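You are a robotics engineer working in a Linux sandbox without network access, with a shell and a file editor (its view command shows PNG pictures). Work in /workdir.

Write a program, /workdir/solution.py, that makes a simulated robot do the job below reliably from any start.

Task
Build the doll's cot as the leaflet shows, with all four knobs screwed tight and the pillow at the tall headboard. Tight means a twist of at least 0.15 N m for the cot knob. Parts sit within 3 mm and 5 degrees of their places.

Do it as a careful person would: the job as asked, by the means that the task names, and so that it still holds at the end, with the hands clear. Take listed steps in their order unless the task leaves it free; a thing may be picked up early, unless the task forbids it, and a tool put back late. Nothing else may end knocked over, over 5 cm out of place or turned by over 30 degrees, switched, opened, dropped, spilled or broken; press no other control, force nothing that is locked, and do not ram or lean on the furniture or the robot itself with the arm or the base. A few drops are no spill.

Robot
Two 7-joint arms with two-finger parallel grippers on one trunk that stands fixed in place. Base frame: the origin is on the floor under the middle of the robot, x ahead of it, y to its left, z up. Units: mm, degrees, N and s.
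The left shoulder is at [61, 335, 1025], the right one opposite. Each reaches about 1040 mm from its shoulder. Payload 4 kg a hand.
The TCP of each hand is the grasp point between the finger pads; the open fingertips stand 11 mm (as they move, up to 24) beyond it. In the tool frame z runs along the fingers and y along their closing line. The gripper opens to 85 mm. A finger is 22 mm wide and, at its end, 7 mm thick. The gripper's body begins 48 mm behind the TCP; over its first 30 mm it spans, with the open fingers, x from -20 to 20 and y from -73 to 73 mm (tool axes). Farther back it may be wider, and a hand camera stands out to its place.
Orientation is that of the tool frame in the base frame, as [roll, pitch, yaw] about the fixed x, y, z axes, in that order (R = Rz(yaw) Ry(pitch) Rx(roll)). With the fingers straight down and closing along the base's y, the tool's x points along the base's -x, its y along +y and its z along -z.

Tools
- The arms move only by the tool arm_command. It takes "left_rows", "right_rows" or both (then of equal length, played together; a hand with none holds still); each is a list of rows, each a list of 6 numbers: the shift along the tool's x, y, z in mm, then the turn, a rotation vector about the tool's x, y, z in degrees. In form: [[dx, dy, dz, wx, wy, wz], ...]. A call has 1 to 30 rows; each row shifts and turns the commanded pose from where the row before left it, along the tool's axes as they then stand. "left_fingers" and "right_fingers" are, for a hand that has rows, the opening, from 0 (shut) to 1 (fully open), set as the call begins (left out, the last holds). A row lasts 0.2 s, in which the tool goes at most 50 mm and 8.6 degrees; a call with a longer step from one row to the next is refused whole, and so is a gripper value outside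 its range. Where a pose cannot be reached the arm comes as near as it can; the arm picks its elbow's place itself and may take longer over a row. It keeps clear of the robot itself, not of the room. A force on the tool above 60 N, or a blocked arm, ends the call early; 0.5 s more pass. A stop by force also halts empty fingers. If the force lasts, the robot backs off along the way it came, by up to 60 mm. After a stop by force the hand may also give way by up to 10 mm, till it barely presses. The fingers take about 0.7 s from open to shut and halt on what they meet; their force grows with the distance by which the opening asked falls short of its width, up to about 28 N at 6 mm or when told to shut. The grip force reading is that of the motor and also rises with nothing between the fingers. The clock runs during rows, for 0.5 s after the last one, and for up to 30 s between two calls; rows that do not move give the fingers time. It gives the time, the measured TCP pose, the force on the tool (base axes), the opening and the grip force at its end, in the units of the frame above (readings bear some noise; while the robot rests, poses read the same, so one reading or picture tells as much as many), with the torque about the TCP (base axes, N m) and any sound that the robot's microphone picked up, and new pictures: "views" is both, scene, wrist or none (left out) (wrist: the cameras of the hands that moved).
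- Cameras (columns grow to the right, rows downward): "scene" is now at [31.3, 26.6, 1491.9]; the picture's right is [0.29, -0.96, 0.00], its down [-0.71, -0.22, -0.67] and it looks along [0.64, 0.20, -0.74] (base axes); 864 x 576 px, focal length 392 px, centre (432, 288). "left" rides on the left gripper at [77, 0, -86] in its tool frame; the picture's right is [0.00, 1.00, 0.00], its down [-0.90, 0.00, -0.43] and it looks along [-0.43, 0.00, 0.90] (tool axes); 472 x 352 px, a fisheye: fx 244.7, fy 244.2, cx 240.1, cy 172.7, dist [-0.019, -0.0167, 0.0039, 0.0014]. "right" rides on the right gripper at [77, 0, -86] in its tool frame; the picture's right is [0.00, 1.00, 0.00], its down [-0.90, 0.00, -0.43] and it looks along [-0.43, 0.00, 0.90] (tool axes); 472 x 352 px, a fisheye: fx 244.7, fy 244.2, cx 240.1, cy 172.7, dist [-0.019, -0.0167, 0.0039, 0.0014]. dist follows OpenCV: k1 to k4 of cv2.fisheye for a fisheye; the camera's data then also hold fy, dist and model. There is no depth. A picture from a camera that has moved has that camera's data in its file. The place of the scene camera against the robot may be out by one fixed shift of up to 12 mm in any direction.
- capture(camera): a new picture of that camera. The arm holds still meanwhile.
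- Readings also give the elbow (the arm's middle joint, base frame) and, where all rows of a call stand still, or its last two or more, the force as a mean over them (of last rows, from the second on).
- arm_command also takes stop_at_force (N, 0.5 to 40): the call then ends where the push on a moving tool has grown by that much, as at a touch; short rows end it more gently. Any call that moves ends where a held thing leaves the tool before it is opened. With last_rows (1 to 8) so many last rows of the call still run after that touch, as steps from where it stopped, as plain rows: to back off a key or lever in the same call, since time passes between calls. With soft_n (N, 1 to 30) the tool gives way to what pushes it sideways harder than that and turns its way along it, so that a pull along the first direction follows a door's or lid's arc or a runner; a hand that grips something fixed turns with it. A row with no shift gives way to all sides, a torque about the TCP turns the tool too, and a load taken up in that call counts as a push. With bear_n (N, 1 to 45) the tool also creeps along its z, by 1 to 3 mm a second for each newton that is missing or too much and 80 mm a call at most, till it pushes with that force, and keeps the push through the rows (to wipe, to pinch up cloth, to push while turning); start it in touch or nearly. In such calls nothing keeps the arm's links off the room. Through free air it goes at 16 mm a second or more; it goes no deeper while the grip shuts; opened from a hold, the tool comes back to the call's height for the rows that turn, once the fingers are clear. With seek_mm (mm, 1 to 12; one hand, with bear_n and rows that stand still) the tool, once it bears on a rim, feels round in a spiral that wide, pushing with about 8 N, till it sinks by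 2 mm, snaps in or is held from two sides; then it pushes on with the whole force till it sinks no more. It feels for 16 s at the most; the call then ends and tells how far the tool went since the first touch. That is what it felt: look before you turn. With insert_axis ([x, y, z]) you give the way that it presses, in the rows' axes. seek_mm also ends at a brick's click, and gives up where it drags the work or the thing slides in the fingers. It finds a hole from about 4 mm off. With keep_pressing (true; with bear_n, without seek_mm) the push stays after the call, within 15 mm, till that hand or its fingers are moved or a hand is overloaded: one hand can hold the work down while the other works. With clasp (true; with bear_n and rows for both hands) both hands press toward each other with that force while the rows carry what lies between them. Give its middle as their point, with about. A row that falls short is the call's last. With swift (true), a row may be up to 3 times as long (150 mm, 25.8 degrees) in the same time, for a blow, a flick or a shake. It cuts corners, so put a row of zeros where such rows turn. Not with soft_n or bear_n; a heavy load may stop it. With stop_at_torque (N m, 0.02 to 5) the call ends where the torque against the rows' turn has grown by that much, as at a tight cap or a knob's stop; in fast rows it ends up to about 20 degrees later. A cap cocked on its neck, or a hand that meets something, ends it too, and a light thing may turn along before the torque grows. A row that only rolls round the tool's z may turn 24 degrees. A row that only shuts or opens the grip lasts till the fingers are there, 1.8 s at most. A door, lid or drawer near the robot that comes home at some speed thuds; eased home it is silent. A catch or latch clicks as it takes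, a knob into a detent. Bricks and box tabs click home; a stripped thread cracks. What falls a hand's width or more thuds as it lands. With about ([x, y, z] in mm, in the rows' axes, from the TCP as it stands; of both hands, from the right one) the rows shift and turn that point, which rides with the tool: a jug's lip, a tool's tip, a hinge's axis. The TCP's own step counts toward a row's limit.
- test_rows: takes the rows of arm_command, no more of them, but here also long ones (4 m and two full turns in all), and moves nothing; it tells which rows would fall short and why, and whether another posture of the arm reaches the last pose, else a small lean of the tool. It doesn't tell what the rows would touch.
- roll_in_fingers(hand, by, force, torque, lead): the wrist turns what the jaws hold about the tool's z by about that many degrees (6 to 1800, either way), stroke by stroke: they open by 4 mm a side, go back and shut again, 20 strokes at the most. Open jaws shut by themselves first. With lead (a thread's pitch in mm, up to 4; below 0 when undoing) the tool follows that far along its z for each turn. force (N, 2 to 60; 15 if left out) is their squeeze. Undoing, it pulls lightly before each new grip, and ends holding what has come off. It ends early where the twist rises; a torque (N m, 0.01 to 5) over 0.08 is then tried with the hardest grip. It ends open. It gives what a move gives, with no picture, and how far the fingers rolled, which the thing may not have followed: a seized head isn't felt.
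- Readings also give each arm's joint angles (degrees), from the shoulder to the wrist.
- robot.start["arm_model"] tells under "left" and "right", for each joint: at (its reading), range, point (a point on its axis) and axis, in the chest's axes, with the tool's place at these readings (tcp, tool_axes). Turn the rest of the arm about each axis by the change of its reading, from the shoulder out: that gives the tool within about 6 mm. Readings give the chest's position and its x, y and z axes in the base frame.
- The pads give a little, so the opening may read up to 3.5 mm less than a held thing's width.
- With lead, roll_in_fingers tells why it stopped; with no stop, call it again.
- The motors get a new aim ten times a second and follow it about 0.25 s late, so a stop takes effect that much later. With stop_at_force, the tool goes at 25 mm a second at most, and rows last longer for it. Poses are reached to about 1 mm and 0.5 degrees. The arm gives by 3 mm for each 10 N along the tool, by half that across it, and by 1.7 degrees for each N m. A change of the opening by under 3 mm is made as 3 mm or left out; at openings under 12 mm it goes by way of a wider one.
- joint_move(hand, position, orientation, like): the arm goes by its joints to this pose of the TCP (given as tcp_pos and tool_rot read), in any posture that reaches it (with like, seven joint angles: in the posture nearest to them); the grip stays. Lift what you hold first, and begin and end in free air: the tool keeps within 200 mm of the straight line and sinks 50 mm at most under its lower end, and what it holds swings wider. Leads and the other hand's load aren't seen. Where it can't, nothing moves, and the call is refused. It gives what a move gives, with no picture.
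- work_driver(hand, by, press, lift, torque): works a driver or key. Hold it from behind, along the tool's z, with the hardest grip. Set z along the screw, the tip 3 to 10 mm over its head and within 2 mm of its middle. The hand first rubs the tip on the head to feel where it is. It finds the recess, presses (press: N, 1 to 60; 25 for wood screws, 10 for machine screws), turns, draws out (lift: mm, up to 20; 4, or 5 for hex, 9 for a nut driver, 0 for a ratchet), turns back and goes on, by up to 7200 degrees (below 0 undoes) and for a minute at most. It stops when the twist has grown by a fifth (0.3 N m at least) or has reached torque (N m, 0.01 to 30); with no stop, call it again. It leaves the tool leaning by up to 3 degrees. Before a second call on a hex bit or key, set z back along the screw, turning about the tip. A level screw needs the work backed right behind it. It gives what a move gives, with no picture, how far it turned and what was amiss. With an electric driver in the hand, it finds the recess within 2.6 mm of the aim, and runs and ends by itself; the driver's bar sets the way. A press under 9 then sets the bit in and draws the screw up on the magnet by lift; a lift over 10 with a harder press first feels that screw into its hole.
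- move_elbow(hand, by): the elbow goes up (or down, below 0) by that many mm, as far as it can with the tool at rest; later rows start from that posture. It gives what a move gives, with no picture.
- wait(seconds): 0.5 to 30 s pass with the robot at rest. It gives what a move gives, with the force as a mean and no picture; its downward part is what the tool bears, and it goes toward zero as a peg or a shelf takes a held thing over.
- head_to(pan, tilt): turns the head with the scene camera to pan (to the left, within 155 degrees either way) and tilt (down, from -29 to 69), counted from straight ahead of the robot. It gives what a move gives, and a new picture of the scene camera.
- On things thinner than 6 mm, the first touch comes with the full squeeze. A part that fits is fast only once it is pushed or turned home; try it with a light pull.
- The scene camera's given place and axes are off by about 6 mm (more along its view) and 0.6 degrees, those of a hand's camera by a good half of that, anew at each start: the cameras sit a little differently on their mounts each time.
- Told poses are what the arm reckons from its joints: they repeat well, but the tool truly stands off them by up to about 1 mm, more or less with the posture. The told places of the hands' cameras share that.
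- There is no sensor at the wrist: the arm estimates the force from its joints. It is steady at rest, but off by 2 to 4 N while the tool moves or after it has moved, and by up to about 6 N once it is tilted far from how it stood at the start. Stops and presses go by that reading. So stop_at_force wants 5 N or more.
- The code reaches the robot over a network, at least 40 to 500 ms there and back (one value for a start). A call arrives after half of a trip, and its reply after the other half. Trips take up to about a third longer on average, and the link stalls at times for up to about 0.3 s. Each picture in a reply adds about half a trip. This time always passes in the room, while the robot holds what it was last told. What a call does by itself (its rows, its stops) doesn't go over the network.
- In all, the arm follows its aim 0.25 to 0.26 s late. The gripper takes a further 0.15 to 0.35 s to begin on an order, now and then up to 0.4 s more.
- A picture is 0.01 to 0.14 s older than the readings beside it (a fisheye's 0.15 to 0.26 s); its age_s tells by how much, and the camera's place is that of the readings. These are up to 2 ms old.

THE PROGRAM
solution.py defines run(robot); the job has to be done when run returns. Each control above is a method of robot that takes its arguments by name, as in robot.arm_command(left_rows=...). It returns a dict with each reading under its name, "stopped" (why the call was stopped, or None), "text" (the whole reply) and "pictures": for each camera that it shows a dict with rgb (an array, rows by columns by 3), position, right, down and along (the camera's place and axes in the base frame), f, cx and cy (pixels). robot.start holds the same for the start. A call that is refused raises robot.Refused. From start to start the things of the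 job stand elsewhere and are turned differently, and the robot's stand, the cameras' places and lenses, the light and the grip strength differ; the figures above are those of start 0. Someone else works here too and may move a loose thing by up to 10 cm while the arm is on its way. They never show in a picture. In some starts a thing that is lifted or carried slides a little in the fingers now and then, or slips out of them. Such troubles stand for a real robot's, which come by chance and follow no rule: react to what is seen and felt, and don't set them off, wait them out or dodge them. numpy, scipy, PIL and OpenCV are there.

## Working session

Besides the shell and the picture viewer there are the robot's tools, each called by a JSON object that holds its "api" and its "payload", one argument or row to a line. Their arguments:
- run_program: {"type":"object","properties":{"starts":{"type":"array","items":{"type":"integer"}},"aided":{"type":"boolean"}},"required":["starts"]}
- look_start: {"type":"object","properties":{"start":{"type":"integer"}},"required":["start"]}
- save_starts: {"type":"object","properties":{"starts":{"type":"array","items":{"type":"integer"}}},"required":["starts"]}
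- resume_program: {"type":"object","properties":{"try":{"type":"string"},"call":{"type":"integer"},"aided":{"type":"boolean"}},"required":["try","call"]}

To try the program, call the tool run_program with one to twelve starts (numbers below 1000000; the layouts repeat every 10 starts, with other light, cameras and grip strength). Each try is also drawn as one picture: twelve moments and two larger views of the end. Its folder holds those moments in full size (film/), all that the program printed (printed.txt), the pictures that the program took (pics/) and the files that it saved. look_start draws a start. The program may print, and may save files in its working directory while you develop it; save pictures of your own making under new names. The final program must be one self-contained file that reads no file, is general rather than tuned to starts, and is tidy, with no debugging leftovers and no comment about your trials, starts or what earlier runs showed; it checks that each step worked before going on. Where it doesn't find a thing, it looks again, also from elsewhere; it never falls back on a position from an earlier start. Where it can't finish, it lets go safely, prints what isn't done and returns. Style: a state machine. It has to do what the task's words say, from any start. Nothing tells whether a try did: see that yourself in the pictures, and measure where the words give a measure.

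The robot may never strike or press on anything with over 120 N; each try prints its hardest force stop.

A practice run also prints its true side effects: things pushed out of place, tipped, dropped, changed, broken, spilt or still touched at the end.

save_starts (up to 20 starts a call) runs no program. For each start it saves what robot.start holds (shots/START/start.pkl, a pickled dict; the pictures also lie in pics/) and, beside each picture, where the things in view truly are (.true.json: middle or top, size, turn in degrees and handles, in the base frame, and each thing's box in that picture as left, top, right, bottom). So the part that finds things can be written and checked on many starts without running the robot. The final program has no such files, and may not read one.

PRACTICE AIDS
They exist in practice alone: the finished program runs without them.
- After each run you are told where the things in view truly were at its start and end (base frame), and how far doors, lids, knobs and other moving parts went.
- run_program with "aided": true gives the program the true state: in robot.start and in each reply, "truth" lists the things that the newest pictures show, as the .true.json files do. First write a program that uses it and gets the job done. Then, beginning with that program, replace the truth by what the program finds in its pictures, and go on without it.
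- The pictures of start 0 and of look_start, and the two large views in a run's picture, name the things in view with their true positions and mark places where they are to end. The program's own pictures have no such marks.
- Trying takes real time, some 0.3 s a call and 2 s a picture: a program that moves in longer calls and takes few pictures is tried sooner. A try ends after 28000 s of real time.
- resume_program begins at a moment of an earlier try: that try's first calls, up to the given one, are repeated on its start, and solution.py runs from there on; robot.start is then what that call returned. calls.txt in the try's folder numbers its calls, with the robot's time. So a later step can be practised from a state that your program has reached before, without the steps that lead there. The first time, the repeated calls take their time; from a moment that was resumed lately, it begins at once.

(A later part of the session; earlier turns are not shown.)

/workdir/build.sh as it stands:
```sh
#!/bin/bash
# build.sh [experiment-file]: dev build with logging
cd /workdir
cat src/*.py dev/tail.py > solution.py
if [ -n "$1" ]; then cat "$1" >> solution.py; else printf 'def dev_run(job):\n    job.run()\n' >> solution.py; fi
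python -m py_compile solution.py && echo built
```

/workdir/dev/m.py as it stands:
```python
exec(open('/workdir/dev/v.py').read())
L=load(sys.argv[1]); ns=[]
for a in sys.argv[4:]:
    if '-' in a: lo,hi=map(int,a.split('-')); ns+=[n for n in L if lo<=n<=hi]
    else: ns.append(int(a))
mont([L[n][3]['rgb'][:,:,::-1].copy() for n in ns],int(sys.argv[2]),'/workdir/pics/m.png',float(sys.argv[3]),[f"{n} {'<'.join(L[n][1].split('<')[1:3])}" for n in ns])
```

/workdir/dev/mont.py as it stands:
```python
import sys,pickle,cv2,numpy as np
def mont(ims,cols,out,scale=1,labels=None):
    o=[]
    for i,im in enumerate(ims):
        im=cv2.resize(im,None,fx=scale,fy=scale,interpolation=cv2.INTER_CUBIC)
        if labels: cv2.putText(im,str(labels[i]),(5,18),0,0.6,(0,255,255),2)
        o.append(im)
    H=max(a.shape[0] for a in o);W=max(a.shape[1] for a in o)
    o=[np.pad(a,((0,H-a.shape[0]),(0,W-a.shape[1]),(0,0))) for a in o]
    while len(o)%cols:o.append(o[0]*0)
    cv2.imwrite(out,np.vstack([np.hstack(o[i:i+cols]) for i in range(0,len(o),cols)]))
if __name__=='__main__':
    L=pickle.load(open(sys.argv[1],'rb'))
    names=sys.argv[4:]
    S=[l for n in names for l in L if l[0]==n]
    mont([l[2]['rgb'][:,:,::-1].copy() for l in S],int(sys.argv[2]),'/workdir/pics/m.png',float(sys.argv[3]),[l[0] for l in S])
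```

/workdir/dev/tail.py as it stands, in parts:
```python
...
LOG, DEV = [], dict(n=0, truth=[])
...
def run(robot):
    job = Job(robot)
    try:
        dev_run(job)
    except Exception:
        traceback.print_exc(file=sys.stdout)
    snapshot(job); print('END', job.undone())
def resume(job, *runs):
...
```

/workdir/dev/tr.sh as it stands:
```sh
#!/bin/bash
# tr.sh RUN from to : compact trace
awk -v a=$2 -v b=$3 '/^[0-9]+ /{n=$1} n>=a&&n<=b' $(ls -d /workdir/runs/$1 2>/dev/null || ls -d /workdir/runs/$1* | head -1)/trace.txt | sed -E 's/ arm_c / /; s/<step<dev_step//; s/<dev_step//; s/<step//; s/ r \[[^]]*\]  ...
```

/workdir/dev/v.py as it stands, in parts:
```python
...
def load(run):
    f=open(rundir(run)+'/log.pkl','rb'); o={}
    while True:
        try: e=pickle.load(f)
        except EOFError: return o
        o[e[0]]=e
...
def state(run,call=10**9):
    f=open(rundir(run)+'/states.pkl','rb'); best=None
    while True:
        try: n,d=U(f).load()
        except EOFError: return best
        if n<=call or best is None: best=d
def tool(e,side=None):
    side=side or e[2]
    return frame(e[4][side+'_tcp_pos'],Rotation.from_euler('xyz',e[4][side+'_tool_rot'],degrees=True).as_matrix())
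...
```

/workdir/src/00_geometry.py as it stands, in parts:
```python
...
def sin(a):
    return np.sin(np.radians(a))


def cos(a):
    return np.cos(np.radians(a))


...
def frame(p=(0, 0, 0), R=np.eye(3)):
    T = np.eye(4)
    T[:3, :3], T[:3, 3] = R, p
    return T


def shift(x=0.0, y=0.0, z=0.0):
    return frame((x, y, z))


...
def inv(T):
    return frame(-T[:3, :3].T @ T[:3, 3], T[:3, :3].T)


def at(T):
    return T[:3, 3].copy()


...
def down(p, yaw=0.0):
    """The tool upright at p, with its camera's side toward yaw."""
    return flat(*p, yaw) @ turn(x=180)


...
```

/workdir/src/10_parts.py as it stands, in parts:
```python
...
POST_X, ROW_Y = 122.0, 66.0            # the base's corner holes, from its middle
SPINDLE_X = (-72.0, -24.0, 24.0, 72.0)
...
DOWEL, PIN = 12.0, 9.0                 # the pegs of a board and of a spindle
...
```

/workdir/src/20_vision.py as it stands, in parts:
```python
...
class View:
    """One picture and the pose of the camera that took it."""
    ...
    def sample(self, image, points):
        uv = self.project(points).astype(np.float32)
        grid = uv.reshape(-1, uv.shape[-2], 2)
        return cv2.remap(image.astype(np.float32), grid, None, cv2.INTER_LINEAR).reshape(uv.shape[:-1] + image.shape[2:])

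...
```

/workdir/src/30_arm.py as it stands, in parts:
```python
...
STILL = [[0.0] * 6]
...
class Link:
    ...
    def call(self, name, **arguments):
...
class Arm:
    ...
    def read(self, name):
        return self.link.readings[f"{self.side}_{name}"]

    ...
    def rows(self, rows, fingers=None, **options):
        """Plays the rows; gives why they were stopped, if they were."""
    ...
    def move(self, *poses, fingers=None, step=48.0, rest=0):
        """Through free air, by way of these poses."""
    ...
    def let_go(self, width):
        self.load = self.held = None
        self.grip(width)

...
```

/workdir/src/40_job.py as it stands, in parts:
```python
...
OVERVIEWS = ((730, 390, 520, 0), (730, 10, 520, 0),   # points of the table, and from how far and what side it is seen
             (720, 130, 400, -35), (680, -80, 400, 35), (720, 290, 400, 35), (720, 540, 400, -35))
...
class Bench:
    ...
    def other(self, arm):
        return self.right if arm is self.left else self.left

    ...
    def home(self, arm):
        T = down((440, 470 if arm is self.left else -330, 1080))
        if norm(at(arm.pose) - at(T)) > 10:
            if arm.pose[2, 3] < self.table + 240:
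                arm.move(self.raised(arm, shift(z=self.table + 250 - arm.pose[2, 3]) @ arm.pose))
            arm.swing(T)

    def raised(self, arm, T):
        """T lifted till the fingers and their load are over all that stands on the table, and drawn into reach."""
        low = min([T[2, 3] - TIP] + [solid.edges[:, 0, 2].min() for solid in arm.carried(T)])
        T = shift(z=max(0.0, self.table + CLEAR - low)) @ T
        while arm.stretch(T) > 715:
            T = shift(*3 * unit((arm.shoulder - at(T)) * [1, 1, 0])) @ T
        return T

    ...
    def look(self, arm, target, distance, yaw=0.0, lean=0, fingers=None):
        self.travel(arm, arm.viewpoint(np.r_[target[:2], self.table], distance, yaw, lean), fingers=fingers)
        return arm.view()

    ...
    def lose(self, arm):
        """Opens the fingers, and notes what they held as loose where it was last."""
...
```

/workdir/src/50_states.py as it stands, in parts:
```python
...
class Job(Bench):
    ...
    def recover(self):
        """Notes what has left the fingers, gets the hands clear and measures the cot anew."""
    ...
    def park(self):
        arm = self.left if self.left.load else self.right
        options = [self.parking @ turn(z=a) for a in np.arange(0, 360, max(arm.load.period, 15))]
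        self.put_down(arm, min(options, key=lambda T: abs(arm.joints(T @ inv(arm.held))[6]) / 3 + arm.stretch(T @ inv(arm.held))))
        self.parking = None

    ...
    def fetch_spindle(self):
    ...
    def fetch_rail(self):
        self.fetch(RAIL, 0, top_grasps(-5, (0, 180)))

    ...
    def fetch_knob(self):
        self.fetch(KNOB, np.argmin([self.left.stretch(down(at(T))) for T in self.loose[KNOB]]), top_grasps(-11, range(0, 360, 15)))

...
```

View /workdir/pics/m.png

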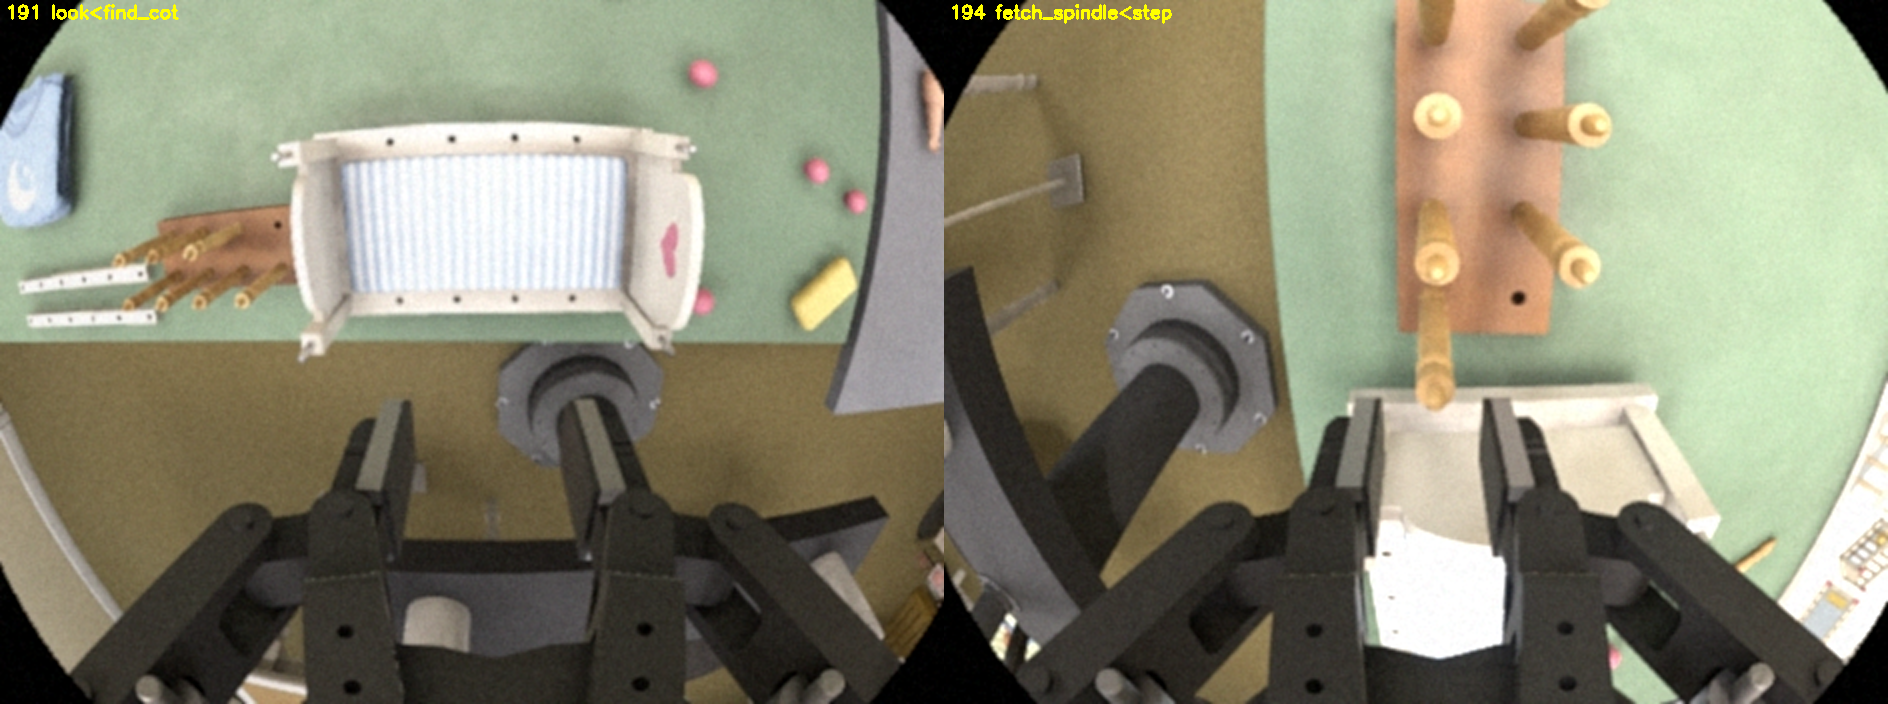

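```bash
cd /workdir; for r in runs/040_start{40,47,53}; do echo -n "$r "; awk '/^[0-9]+ /{n=$1} /== fetch_(spindle|knob|rail|pillow)/{printf "%s:%s ", $3, n}' $r/trace.txt; echo; done
sed -i 's/^    snapshot(job); print/    with suppress(Exception): snapshot(job)\n    print/' dev/tail.py
cat > dev/e10.py <<'E'
def shown(job,kind):
    job.link.call('capture',camera='scene')
    print(' '.join(f"({t['centre'][0]:.0f},{t['centre'][1]:.0f},{t['centre'][2]:.0f})@{t.get('yaw')}/{t.get('tilt')}" for t in DEV['truth'] if kind in t['name'] and (t.get('tilt') or kind=='knob')))
def dev_run(job):
    resume(job,'040_start40','040_start47','040_start53')
    arm=job.left
    for k,f in enumerate((0.0,0.3,0.55,0.8,0.95,0.7)):
        job.fetch_spindle()
        hole=[(x, y) for y in (-ROW_Y, ROW_Y) for x in SPINDLE_X][len(job.spindles)+k]
        T=job.raised(arm,job.cot@shift(*hole)@shift(-14,0,PIN+20)@inv(arm.held)); A=job.raised(arm,arm.pose)
        mid=frame(at(A)+f*(at(T)-at(A)),T[:3,:3])
        arm.move(A,mid)
        with suppress(Trouble): arm.move(T,fingers=26)
        arm.let_go(26); arm.rows(STILL*10)
        job.home(arm); print(f,end=' '); shown(job,'spindle')
    for x,y,d,yaw in OVERVIEWS:
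        a=job.left if y>200 else job.right
        job.home(job.other(a)); job.look(a,(x,y),d,yaw,25,85)
    job.home(job.left); job.home(job.right)
E
./build.sh dev/e10.py
```

```text
runs/040_start40 fetch_spindle:169 fetch_spindle:193 fetch_spindle:213 fetch_spindle:237 fetch_spindle:259 fetch_spindle:283 fetch_spindle:302 fetch_spindle:322 fetch_rail:343 fetch_rail:366 fetch_knob:390 fetch_knob:520 fetch_knob:644 fetch_knob:767 fetch_pillow:887 
runs/040_start47 fetch_spindle:192 fetch_spindle:212 fetch_spindle:230 fetch_spindle:253 fetch_spindle:277 fetch_spindle:298 fetch_spindle:324 fetch_spindle:350 fetch_rail:375 fetch_rail:400 fetch_knob:424 fetch_knob:554 fetch_knob:684 fetch_knob:813 fetch_pillow:938 
runs/040_start53 fetch_spindle:184 fetch_spindle:211 fetch_spindle:234 fetch_spindle:258 fetch_spindle:279 fetch_spindle:304 fetch_spindle:326 fetch_spindle:346 fetch_rail:367 fetch_rail:390 fetch_knob:412 fetch_knob:532 fetch_knob:657 fetch_knob:782 fetch_pillow:917 
built
```

{"api": "resume_program", "payload": {
  "try": "040_start40",
  "call": 169,
  "aided": true
}}

```text
start 40: the program ran to its end; ended at 530 s after 96 calls; force stops 0; side effects: cot spindle on the floor; picture: runs/042_start40/film.png
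truly, at the start (base frame, mm): cot base middle [803.0, 255.0, 764.0], turned -98.0 degrees; cot headboard middle [749.0, 549.0, 748.0], turned -168.0 degrees; cot footboard middle [829.0, -23.0, 748.0], turned -147.0 degrees; cot spindle middle [580.0, 565.0, 798.0], turned -90.0 degrees; cot spindle middle [580.0, 525.0, 798.0], turned -90.0 degrees; cot spindle middle [580.0, 485.0, 798.0], turned -90.0 degrees; cot spindle middle [580.0, 445.0, 798.0], turned -90.0 degrees; cot spindle middle [620.0, 565.0, 798.0], turned -90.0 degrees; cot spindle middle [620.0, 525.0, 798.0], turned -90.0 degrees; cot spindle middle [620.0, 485.0, 798.0], turned -90.0 degrees; cot spindle middle [620.0, 445.0, 798.0], turned -90.0 degrees; cot rail middle [555.0, 241.0, 747.0], turned -78.0 degrees; cot rail middle [632.0, 232.0, 747.0], turned 95.0 degrees; cot pillow middle [641.0, -93.0, 751.0], turned -64.0 degrees; cot knob middle [538.0, 73.0, 754.0], turned 165.0 degrees; cot knob middle [556.0, -6.0, 754.0], turned -109.0 degrees
truly, at the end (base frame, mm): cot base middle [620.0, 266.0, 764.0], turned -89.0 degrees; cot headboard middle [622.0, 144.0, 828.0], turned -89.0 degrees; cot footboard middle [618.0, 388.0, 820.0], turned 91.0 degrees; cot spindle middle [580.0, 565.0, 798.0], turned -90.0 degrees; cot spindle middle [564.0, 172.0, 813.0], turned -109.0 degrees; cot spindle middle [778.0, 237.0, 752.0], turned 34.0 degrees; cot spindle middle [913.0, 245.0, 746.0], turned 172.0 degrees; cot spindle middle [620.0, 565.0, 798.0], turned -90.0 degrees; cot spindle middle [178.0, 75.0, 80.0], turned -107.0 degrees; cot spindle middle [742.0, 263.0, 746.0], turned -49.0 degrees; cot spindle middle [801.0, 316.0, 746.0], turned -29.0 degrees; cot rail middle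 [537.0, 742.0, 747.0], turned 90.0 degrees; cot rail middle [585.0, 742.0, 747.0], turned -90.0 degrees; cot pillow middle [641.0, -93.0, 751.0], turned -64.0 degrees; cot knob middle [538.0, 73.0, 754.0], turned 165.0 degrees; cot knob middle [556.0, -6.0, 754.0], turned -109.0 degrees
restored state of call 169
040_start40 169 fetch_spindle 0.42
0.0 (799,317,746)@-33.0/90
0.3 (913,245,746)@172.0/90 (799,317,746)@-33.0/90
0.55 (913,245,746)@172.0/90 (742,263,746)@-49.0/90 (801,316,746)@-29.0/90
0.8 (778,237,752)@34.0/98 (913,245,746)@172.0/90 (742,263,746)@-49.0/90 (801,316,746)@-29.0/90
0.95 (778,237,752)@34.0/98 (913,245,746)@172.0/90 (180,73,80)@-107.0/5 (742,263,746)@-49.0/90 (801,316,746)@-29.0/90
0.7 (564,172,813)@-109.0/29 (778,237,752)@34.0/98 (913,245,746)@172.0/90 (179,74,80)@-107.0/5 (742,263,746)@-49.0/90 (801,316,746)@-29.0/90
END ['spindles (8)', 'rails (2)', 'knobs (4)', 'pillow (1)']
```

```bash
cd /workdir; ls runs | tail -3; grep "view<look" runs/042_start40/trace.txt | cut -c1-100; python dev/m.py 042_start40 3 1.3 $(grep "view<look" runs/042_start40/trace.txt | cut -d' ' -f1 | tail -6)
```

```text
040_start56
041_start48
042_start40
251 502.3 l arm_c view<look {'views': 'wrist'} p [563.1, 373.7, 1132.7] r [-177.3, -24.9, -0.9] F [-
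255 508.6 r arm_c view<look {'views': 'wrist'} p [581.2, -72.4, 1131.5] r [-167.0, -21.7, -4.8] F [0
257 512.0 r arm_c view<look {'views': 'wrist'} p [607.9, 59.9, 1017.6] r [-156.0, -7.9, -38.5] F [-0
259 516.2 r arm_c view<look {'views': 'wrist'} p [553.8, -132.5, 1016.3] r [173.6, -23.9, 37.7] F [-
262 522.7 l arm_c view<look {'views': 'wrist'} p [584.7, 293.2, 1016.3] r [163.0, -18.5, 40.5] F [-1
264 527.2 l arm_c view<look {'views': 'wrist'} p [589.3, 506.1, 1018.0] r [-159.0, -13.6, -39.9] F [
```

View /workdir/pics/m.png

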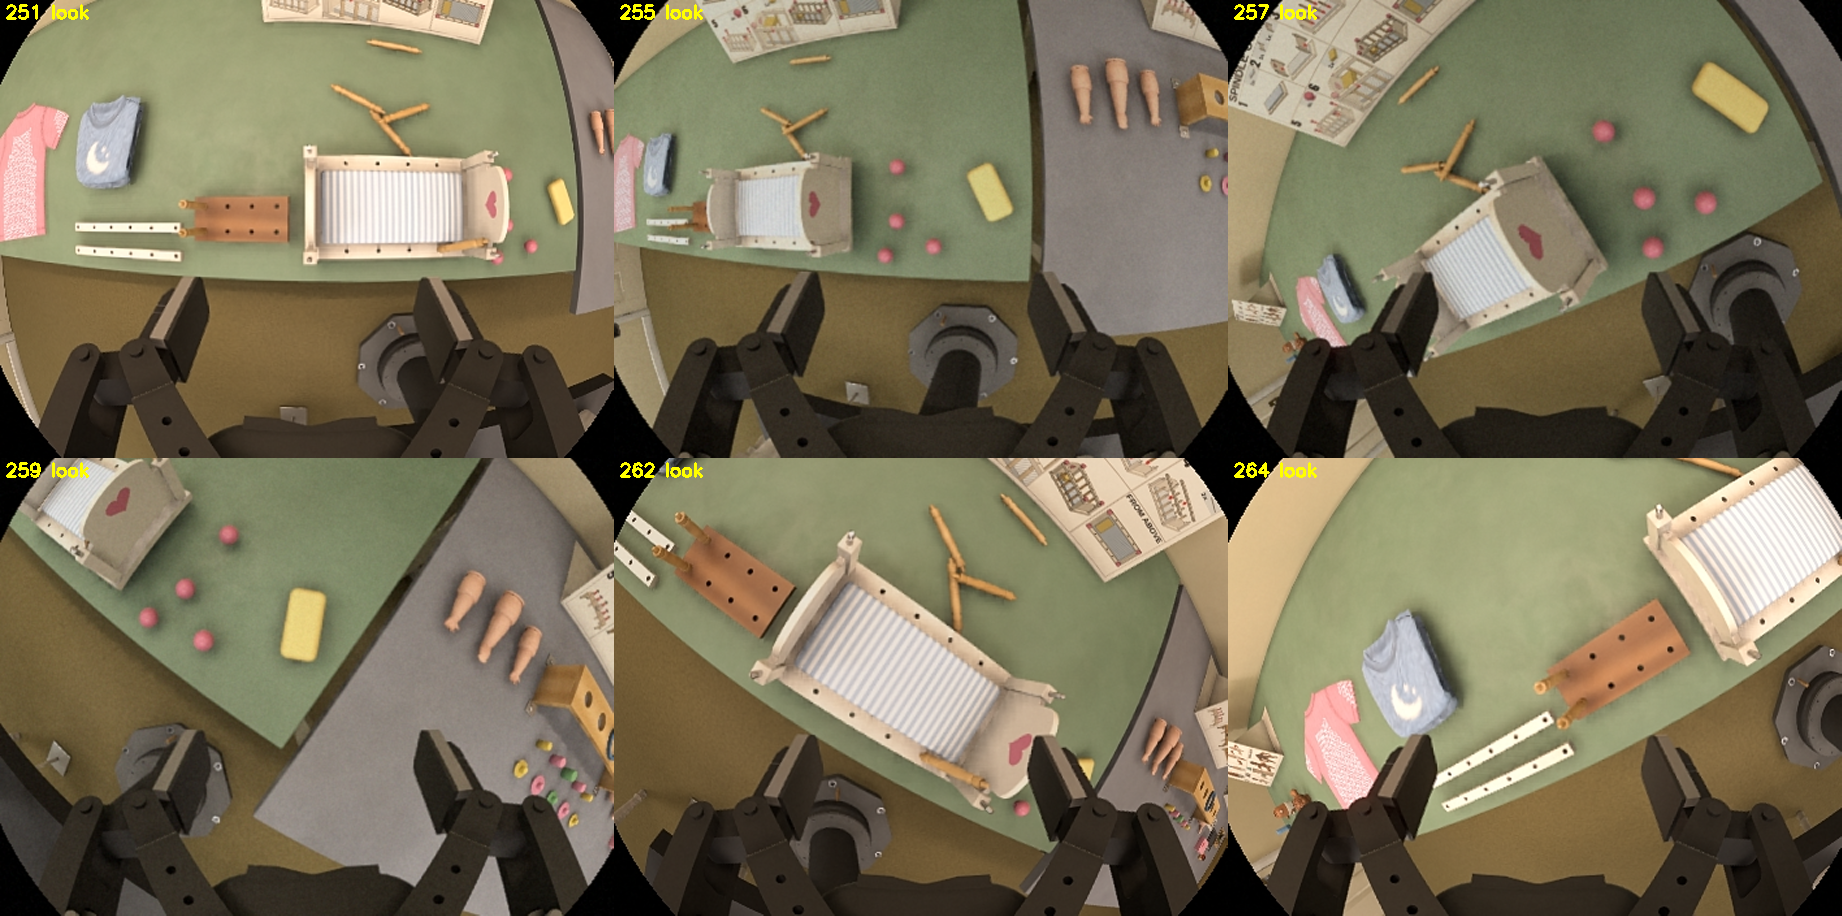

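```bash
cd /workdir
cat > dev/e11.py <<'E'
def shown(job,kind):
    job.link.call('capture',camera='scene')
    print(' '.join(f"({t['centre'][0]:.0f},{t['centre'][1]:.0f},{t['centre'][2]:.0f})@{t.get('yaw')}/{t.get('tilt')}" for t in DEV['truth'] if kind in t['name']))
def dev_run(job):
    resume(job,'040_start40','040_start47','040_start53')
    arm=job.left
    for k,h in enumerate((40,80,120,140,100,140)):
        try:
            job.fetch_rail()
            if job.parking is not None: job.park(); job.fetch_rail()
            A=job.raised(arm,arm.pose)
            arm.move(shift(z=h-40)@arm.pose)
            with suppress(Trouble): arm.move(A@shift(z=-20),fingers=22)
            job.lose(arm); job.home(arm); print(h,end=' '); shown(job,'rail')
        except Trouble as t: print(t); job.recover()
    for k,f in enumerate((-0.5,0.0,0.4,0.8)):
        try:
            job.fetch_knob()
            if job.parking is not None: job.park(); job.fetch_knob()
            T=job.raised(arm,job.cot@shift(94,66,140)@down((0,0,0),-90)); A=job.raised(arm,arm.pose)
            if f<0: arm.move(shift(z=50)@arm.pose); T=A
            else: arm.move(A,frame(at(A)+f*(at(T)-at(A)),T[:3,:3]))
            with suppress(Trouble): arm.move(T,fingers=36)
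            arm.let_go(36); arm.rows(STILL*10)
            job.home(arm); print(f,end=' '); shown(job,'knob')
        except Trouble as t: print(t); job.recover()
    for x,y,d,yaw in OVERVIEWS:
        a=job.left if y>200 else job.right
        job.home(job.other(a)); job.look(a,(x,y),d,yaw,25,85)
    job.home(job.left); job.home(job.right)
E
./build.sh dev/e11.py
```

```text
built
```

{"api": "resume_program", "payload": {
  "try": "040_start40",
  "call": 343,
  "aided": true
}}

```text
start 40: the program ran to its end; ended at 864 s after 151 calls; force stops 0; side effects: cot knob on the floor; picture: runs/043_start40/film.png
truly, at the start (base frame, mm): cot base middle [803.0, 255.0, 764.0], turned -98.0 degrees; cot headboard middle [749.0, 549.0, 748.0], turned -168.0 degrees; cot footboard middle [829.0, -23.0, 748.0], turned -147.0 degrees; cot spindle middle [580.0, 565.0, 798.0], turned -90.0 degrees; cot spindle middle [580.0, 525.0, 798.0], turned -90.0 degrees; cot spindle middle [580.0, 485.0, 798.0], turned -90.0 degrees; cot spindle middle [580.0, 445.0, 798.0], turned -90.0 degrees; cot spindle middle [620.0, 565.0, 798.0], turned -90.0 degrees; cot spindle middle [620.0, 525.0, 798.0], turned -90.0 degrees; cot spindle middle [620.0, 485.0, 798.0], turned -90.0 degrees; cot spindle middle [620.0, 445.0, 798.0], turned -90.0 degrees; cot rail middle [555.0, 241.0, 747.0], turned -78.0 degrees; cot rail middle [632.0, 232.0, 747.0], turned 95.0 degrees; cot pillow middle [641.0, -93.0, 751.0], turned -64.0 degrees; cot knob middle [538.0, 73.0, 754.0], turned 165.0 degrees; cot knob middle [556.0, -6.0, 754.0], turned -109.0 degrees
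truly, at the end (base frame, mm): cot base middle [620.0, 266.0, 764.0], turned -89.0 degrees; cot headboard middle [622.0, 144.0, 828.0], turned -89.0 degrees; cot footboard middle [618.0, 388.0, 820.0], turned 90.0 degrees; cot spindle middle [553.0, 337.0, 814.0], turned -89.0 degrees; cot spindle middle [555.0, 241.0, 814.0], turned -89.0 degrees; cot spindle middle [685.0, 339.0, 814.0], turned -89.0 degrees; cot spindle middle [687.0, 243.0, 814.0], turned -89.0 degrees; cot spindle middle [554.0, 289.0, 814.0], turned -89.0 degrees; cot spindle middle [555.0, 193.0, 814.0], turned -89.0 degrees; cot spindle middle [686.0, 291.0, 814.0], turned -89.0 degrees; cot spindle middle [687.0, 195.0, 814.0], turned -89.0 degrees; cot rail middle [555.0, 739.0, 747.0], turned 85.0 degrees; cot rail middle [586.0, 742.0, 747.0], turned -91.0 degrees; cot pillow middle [641.0, -93.0, 751.0], turned -64.0 degrees; cot knob middle [615.0, -52.0, 753.0], turned 117.0 degrees; cot knob middle [613.0, 121.0, 753.0], turned -101.0 degrees
restored state of call 343
040_start40 343 fetch_rail 0.2
[352 628.2] LOST rail [537.4  742.93 940.02]
40 (538,741,747)@91.0/0 (585,742,747)@-90.0/0
[371 654.2] LOST rail [538.04 740.99 938.12]
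80 (555,739,747)@85.0/180 (586,742,747)@-91.0/0
the rail is out of the left hand's reach
there is no free place for the rail
there is no free place for the rail
there is no free place for the rail
-0.5 (615,-52,753)@117.0/132 (556,-6,754)@-109.0/0
0.0 (615,-52,753)@117.0/132 (613,121,753)@-101.0/132
0.4 (615,-52,753)@117.0/132 (613,121,753)@-101.0/132
0.8 (615,-52,753)@117.0/132 (613,121,753)@-101.0/132
END ['rails (2)', 'knobs (4)', 'pillow (1)']
```

```bash
cd /workdir; python dev/m.py 043_start40 2 2 $(grep "view<look" runs/043_start40/trace.txt | cut -d' ' -f1 | tail -6 | sed -n '1p;3p;4p;6p')
```

```text
(no output)
```

View /workdir/pics/m.png

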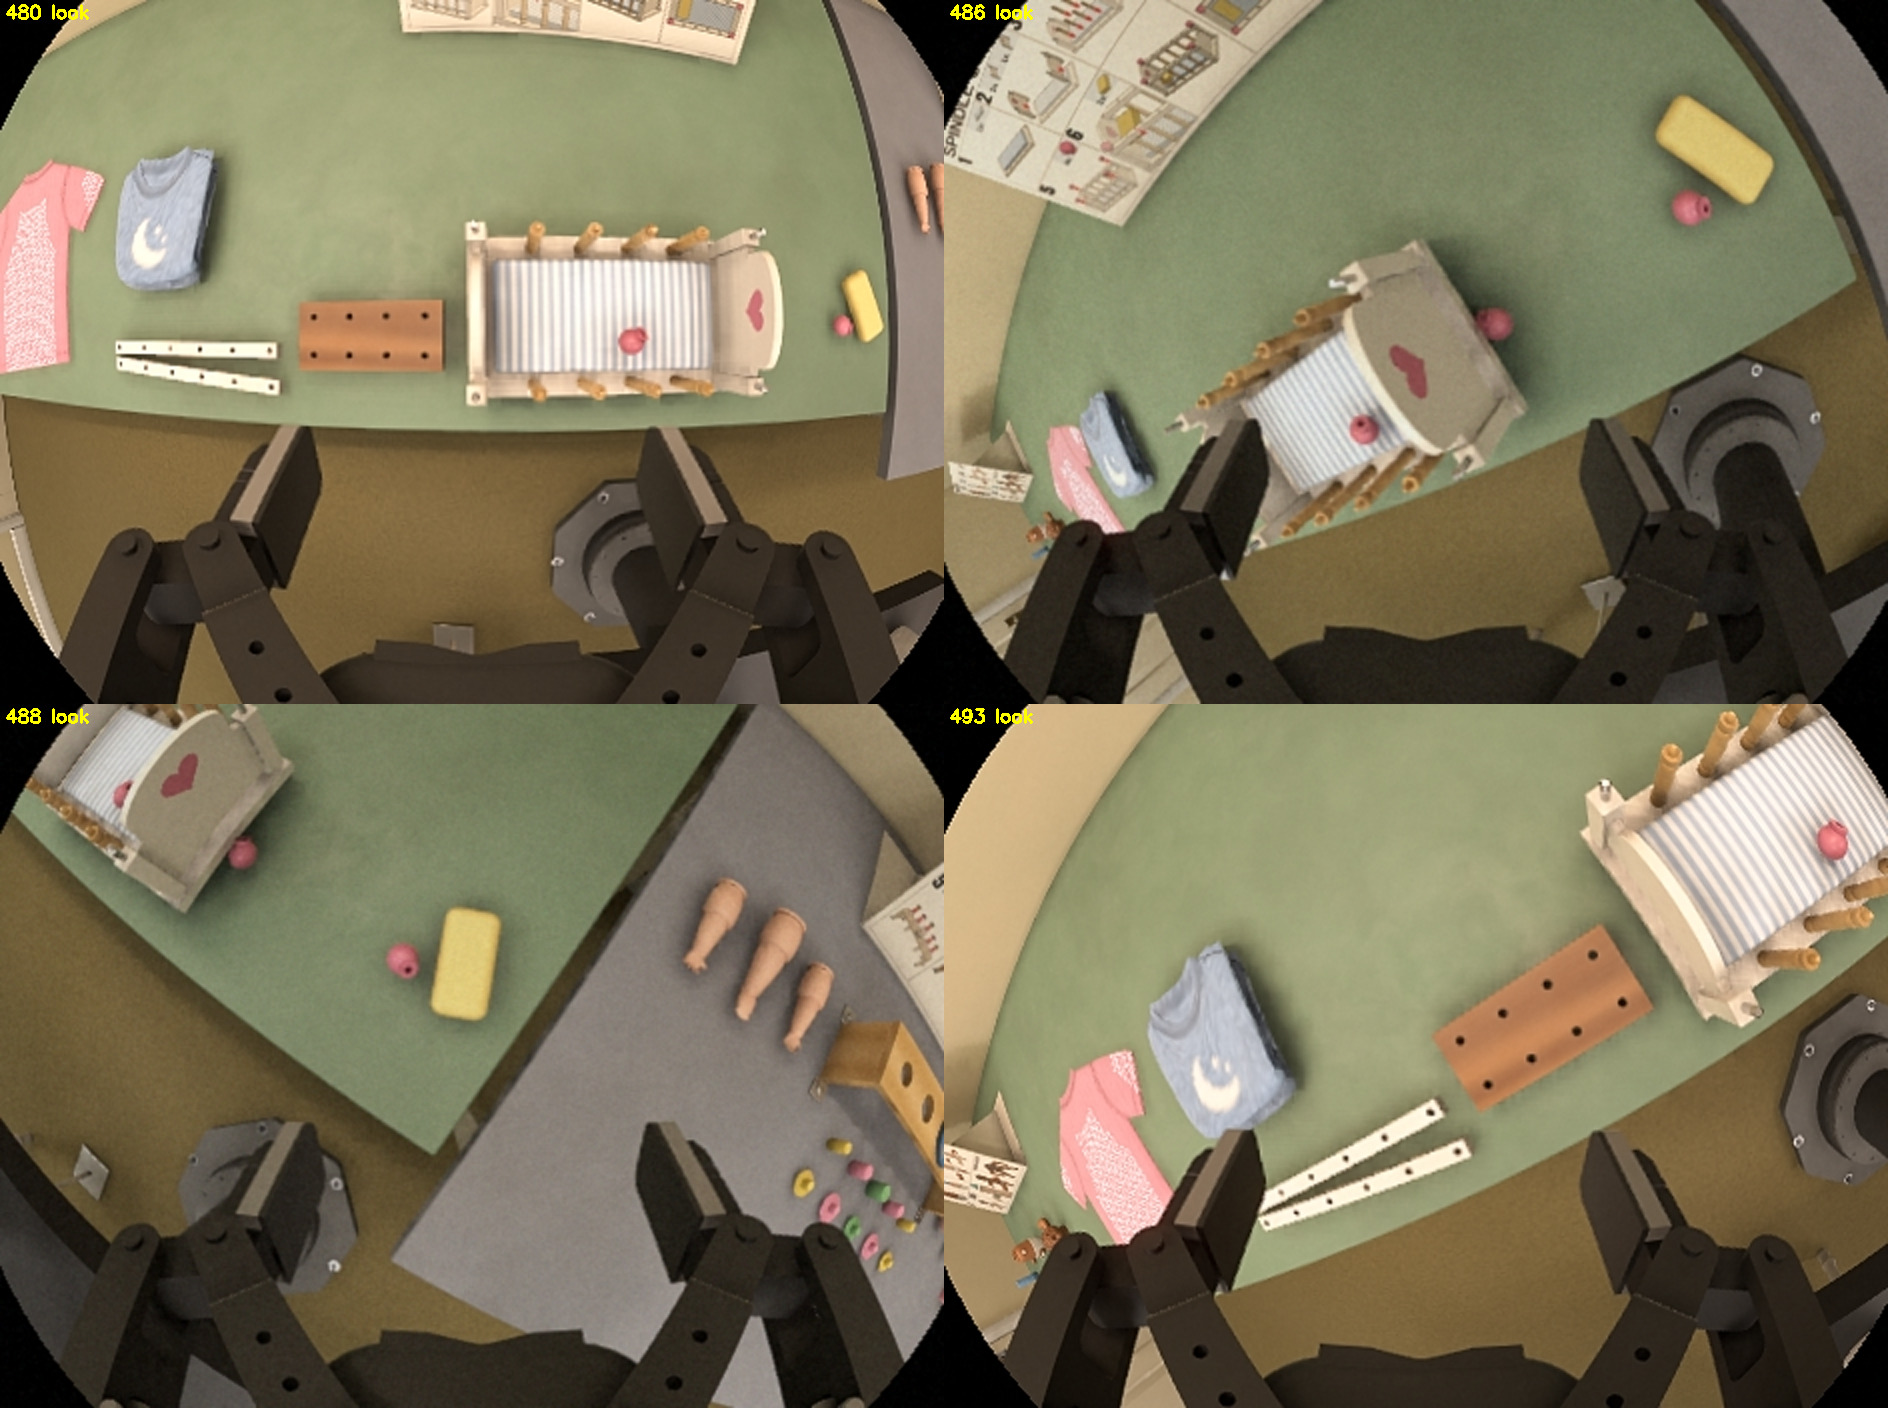

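```bash
cd /workdir
for r in 040_start49 040_start54; do n=$(awk '/^[0-9]+ /{n=$1} /LOST spindle/{print n}' runs/$r/trace.txt); dev/tr.sh $r $((n-3)) $((n+1)) 210 | grep -v "fit\|truth"; done; dev/tr.sh 036_start49 178 182 330 | grep -v "fit\|truth"; for r in runs/04[0]_* runs/036_* runs/035_* runs/024_*; do echo -n "${r:5} "; grep -o "[a-z]* slid [-0-9.]*" $r/trace.txt | awk '$3>1.9||$3<-2.5{printf "%s:%s ", $1,$3}'; grep -o "LOST [a-z]*" $r/trace.txt | tr '\n' ' '; echo; done | awk 'NF>1'
```

```text
183 331.8 l slide<feel<fetch_spindle {'stop_at_force': 9} p [620.1, 446.5, 838.0] F [1.2, 2.2, 0.0] op 26.1 0.0 j [-4, 47, 15, 76, -13, 59, -69]  
184 332.9 l grip<fetch_spindle {'fingers': 0.0} p [620.0, 446.4, 837.7] F [1.2, 2.2, 0.0] op 11.9 26.3 j [-4, 47, 15, 76, -13, 59, -69]  
185 333.9 l move<lift<fetch_spindle  p [619.8, 446.4, 865.8] F [1.7, 0.8, -0.9] op 11.9 1.0 j [-4, 45, 16, 74, -12, 62, -70]  
186 336.1 l slide<feel<lift<fetch_spindle {'stop_at_force': 6} p [619.7, 446.4, 837.5] F [-0.6, 1.6, 1.2] op 11.9 26.6 j [-4, 47, 15, 76, -13, 59, -69]  
  ## LOST spindle [619.7 446.4 755.5]
187 336.1 s captu note<lose<lift<fetch_spindle  p [619.7, 446.4, 837.5] F [-0.6, 1.6, 1.2] op 11.9 26.6 j [-4, 47, 15, 76, -13, 59, -69]  {'taken': ''}
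297 579.0 l move<settle<fetch_spindle  p [619.4, 524.2, 838.2] F [-0.4, 0.2, 0.4] op 26.3 0.0 j [-11, 50, 17, 71, -14, 62, -61]  
298 580.6 l grip<fetch_spindle {'fingers': 0.0} p [619.4, 524.2, 838.2] F [-0.4, 0.3, 0.5] op 12.0 40.1 j [-11, 50, 17, 71, -14, 62, -61]  
299 581.9 l move<lift<fetch_spindle  p [620.0, 524.2, 866.9] F [-0.5, 1.3, -2.8] op 12.0 15.6 j [-11, 48, 17, 69, -14, 66, -61]  
300 584.4 l slide<feel<lift<fetch_spindle {'stop_at_force': 6} p [619.4, 523.9, 838.4] F [-0.2, 2.4, -0.2] op 12.0 40.2 j [-11, 49, 17, 71, -14, 62, -61]  
  ## LOST spindle [619.4  524.04 756.4 ]
301 584.4 s captu note<lose<lift<fetch_spindle  p [619.4, 523.9, 838.4] F [-0.2, 2.4, -0.2] op 12.0 40.2 j [-11, 49, 17, 71, -14, 62, -61]  {'taken': ''}
178 334.1 l move<settle<fetch_spindle  p [620.4, 446.3, 838.7] F [2.1, 1.1, 0.2] op 26.1 0.1 j [-4, 47, 16, 76, -13, 59, -68]  
179 335.3 l grip<fetch_spindle {'fingers': 0.0} p [620.4, 446.3, 838.7] F [2.0, 1.2, 0.1] op 11.9 26.2 j [-4, 47, 16, 76, -13, 59, -68]  
180 336.3 l move<fetch_spindle  p [619.8, 446.3, 863.4] F [-0.9, 1.9, 0.0] op 11.9 6.4 j [-3, 45, 16, 74, -13, 62, -69]  
  ## == set_spindle
181 338.6 l move<travel<hover<plug<set_spindle  p [672.6, 245.8, 1004.4] F [-1.0, -1.3, -0.3] op 0.0 21.5 j [14, 46, 17, 45, -12, 90, -93] stopped in row 9 (left hand): the held thing left the tool; the commanded pose is now the measured one {'heard': 'thud'}
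  ## TROUBLE set_spindle the left hand was stopped: stopped in row 9 (left hand): the held thing left the tool; the commanded pose is now the measured one
  ## == recover
182 340.0 l recover  p [672.5, 245.6, 1004.4] F [-0.4, -0.9, 0.6] op 0.0 22.3 j [14, 46, 17, 45, -12, 90, -93]  
  ## LOST spindle [672.64 245.75 922.4 ]
040_start45 rail:2.0 
040_start49 LOST spindle 
040_start52 footboard:4.6 LOST headboard 
040_start54 LOST headboard LOST spindle 
036_start46 rail:-9.5 rail:-12.2 rail:9.3 rail:2.9 rail:-4.8 rail:4.1 rail:-5.4 rail:4.8 rail:5.2 rail:-6.1 rail:3.0 rail:-3.6 
036_start49 LOST spindle 
035_start31 rail:2.5 
035_start36 footboard:-6.5 footboard:11.0 
024_start20 headboard:-2.7 
024_start22 LOST rail 
024_start26 headboard:5.1 
024_start27 headboard:-2.6 headboard:2.3 
024_start29 headboard:2.4 headboard:-2.6 headboard:2.3 headboard:2.3 
024_start3 LOST rail 
```

```bash
cd /workdir; mkdir -p old/src_ctx8a; cp src/*.py old/src_ctx8a/; cat > dev/t51.py <<'E'
exec(open('/workdir/dev/v.py').read())
for run,calls in (('042_start40',(251,255,262)),('039_start49',(194,))):
    L=load(run); st=state(run)
    for n in calls:
        e=L[n]; mount=st['arms'][0 if e[2]=='left' else 1]['mount']; v=View(e[3],tool(e)@mount)
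        lv=np.log(cv2.GaussianBlur(v.levels,(0,0),0.8))
        for t in e[5]:
            if 'spindle' in t['name'] and t.get('tilt')==90:
                c=np.array(t['centre'],float)
                best=None
                for yaw in (t['yaw'],t['yaw']+90):
                    pts=c+np.outer(np.linspace(-35,35,8),[cos(yaw),sin(yaw),0])
                    r,g,b=v.sample(lv,pts).T
                    if best is None or (r-b).mean()>best[0]: best=((r-b).mean(),yaw-t['yaw'],r-g,b-g,g)
                print(n,c,best[1],'a',best[2],'b',best[3],'g',best[4])
E
python dev/t51.py; python - <<'E'
import pickle
s=pickle.load(open('/workdir/shots/0/start.pkl','rb'))
print([j['range'] for j in s['arm_model']['left']['joints']] if 'joints' in s['arm_model']['left'] else s['arm_model']['left'])
E
```

```text
251 [913. 245. 746.] 90.0 a [0.26 0.26 0.25 0.25 0.26 0.25 0.26 0.27] b [-0.09 -0.1  -0.09 -0.09 -0.1  -0.09 -0.11 -0.11] g [0.17 0.15 0.2  0.22 0.15 0.13 0.12 0.13]
251 [742. 263. 746.] 90.0 a [0.32 0.3  0.29 0.3  0.3  0.31 0.32 0.32] b [-0.16 -0.14 -0.13 -0.14 -0.14 -0.15 -0.19 -0.16] g [0.04 0.11 0.18 0.13 0.12 0.08 0.06 0.02]
251 [801. 316. 746.] 90.0 a [0.31 0.3  0.28 0.27 0.26 0.28 0.27 0.27] b [-0.14 -0.14 -0.13 -0.12 -0.11 -0.12 -0.12 -0.14] g [0.1  0.14 0.17 0.21 0.23 0.19 0.18 0.19]
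255 [913. 245. 746.] 90.0 a [0.23 0.23 0.24 0.23 0.24 0.24 0.24 0.23] b [-0.12 -0.11 -0.11 -0.11 -0.12 -0.12 -0.11 -0.11] g [0.1  0.12 0.11 0.13 0.1  0.08 0.06 0.09]
255 [742. 263. 746.] 90.0 a [0.22 0.28 0.26 0.25 0.26 0.29 0.31 0.29] b [-0.01 -0.14 -0.14 -0.13 -0.13 -0.15 -0.23 -0.17] g [ 0.16  0.09  0.13  0.21  0.17  0.05 -0.09  0.15]
255 [801. 316. 746.] 90.0 a [0.29 0.26 0.24 0.24 0.23 0.22 0.22 0.23] b [-0.18 -0.13 -0.13 -0.11 -0.11 -0.12 -0.12 -0.13] g [0.03 0.15 0.16 0.15 0.19 0.21 0.18 0.17]
262 [913. 245. 746.] 90.0 a [0.29 0.27 0.28 0.29 0.29 0.28 0.29 0.28] b [-0.12 -0.1  -0.11 -0.12 -0.12 -0.12 -0.12 -0.11] g [0.17 0.25 0.23 0.17 0.18 0.17 0.15 0.2 ]
262 [742. 263. 746.] 90.0 a [0.34 0.32 0.31 0.3  0.31 0.31 0.34 0.32] b [-0.19 -0.15 -0.15 -0.14 -0.14 -0.15 -0.22 -0.18] g [-0.04  0.11  0.21  0.24  0.18  0.14 -0.    0.15]
262 [801. 316. 746.] 90.0 a [0.33 0.3  0.3  0.3  0.27 0.3  0.3  0.31] b [-0.16 -0.14 -0.14 -0.13 -0.11 -0.13 -0.15 -0.16] g [0.11 0.19 0.21 0.23 0.29 0.23 0.19 0.19]
194 [857. 189. 746.] 90.0 a [0.17 0.16 0.15 0.15 0.26 0.22 0.24 0.24] b [ 0.1   0.04  0.08  0.08 -0.07 -0.13 -0.14 -0.16] g [-1.26 -1.26 -1.26 -1.28 -0.9  -0.02 -0.08 -0.08]
{'at': [8.19, 14.5, 31.11, 93.73, -7.71, 74.05, -155.8], 'range': [[-175.0, 175.0], [-126.0, 126.0], [-175.0, 175.0], [2.0, 145.0], [-175.0, 175.0], [-117.0, 117.0], [-175.0, 175.0]], 'point': [[60.0, 330.0, -128.4], [60.8, 335.3, 0.0], [113.8, 334.1, 203.7], [168.3, 320.8, 406.5], [353.3, 397.2, 348.0], [446.1, 438.9, 318.7], [445.9, 438.7, 151.2]], 'axis': [[0.0, 0.0, -1.0], [0.1424, 0.9898, 0.0], [0.2478, -0.0356, 0.9682], [-0.3732, 0.9187, 0.1293], [0.876, 0.3949, -0.2769], [-0.4108, 0.9117, 0.0004], [-0.0021, -0.0005, -1.0]], 'slides': [False, False, False, False, False, False, False], 'tcp': [445.5, 438.6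, 9.2], 'tool_axes': [[-1.0, -0.001, 0.0021], [-0.001, 1.0, -0.0005], [-0.0021, -0.0005, -1.0]]}
```

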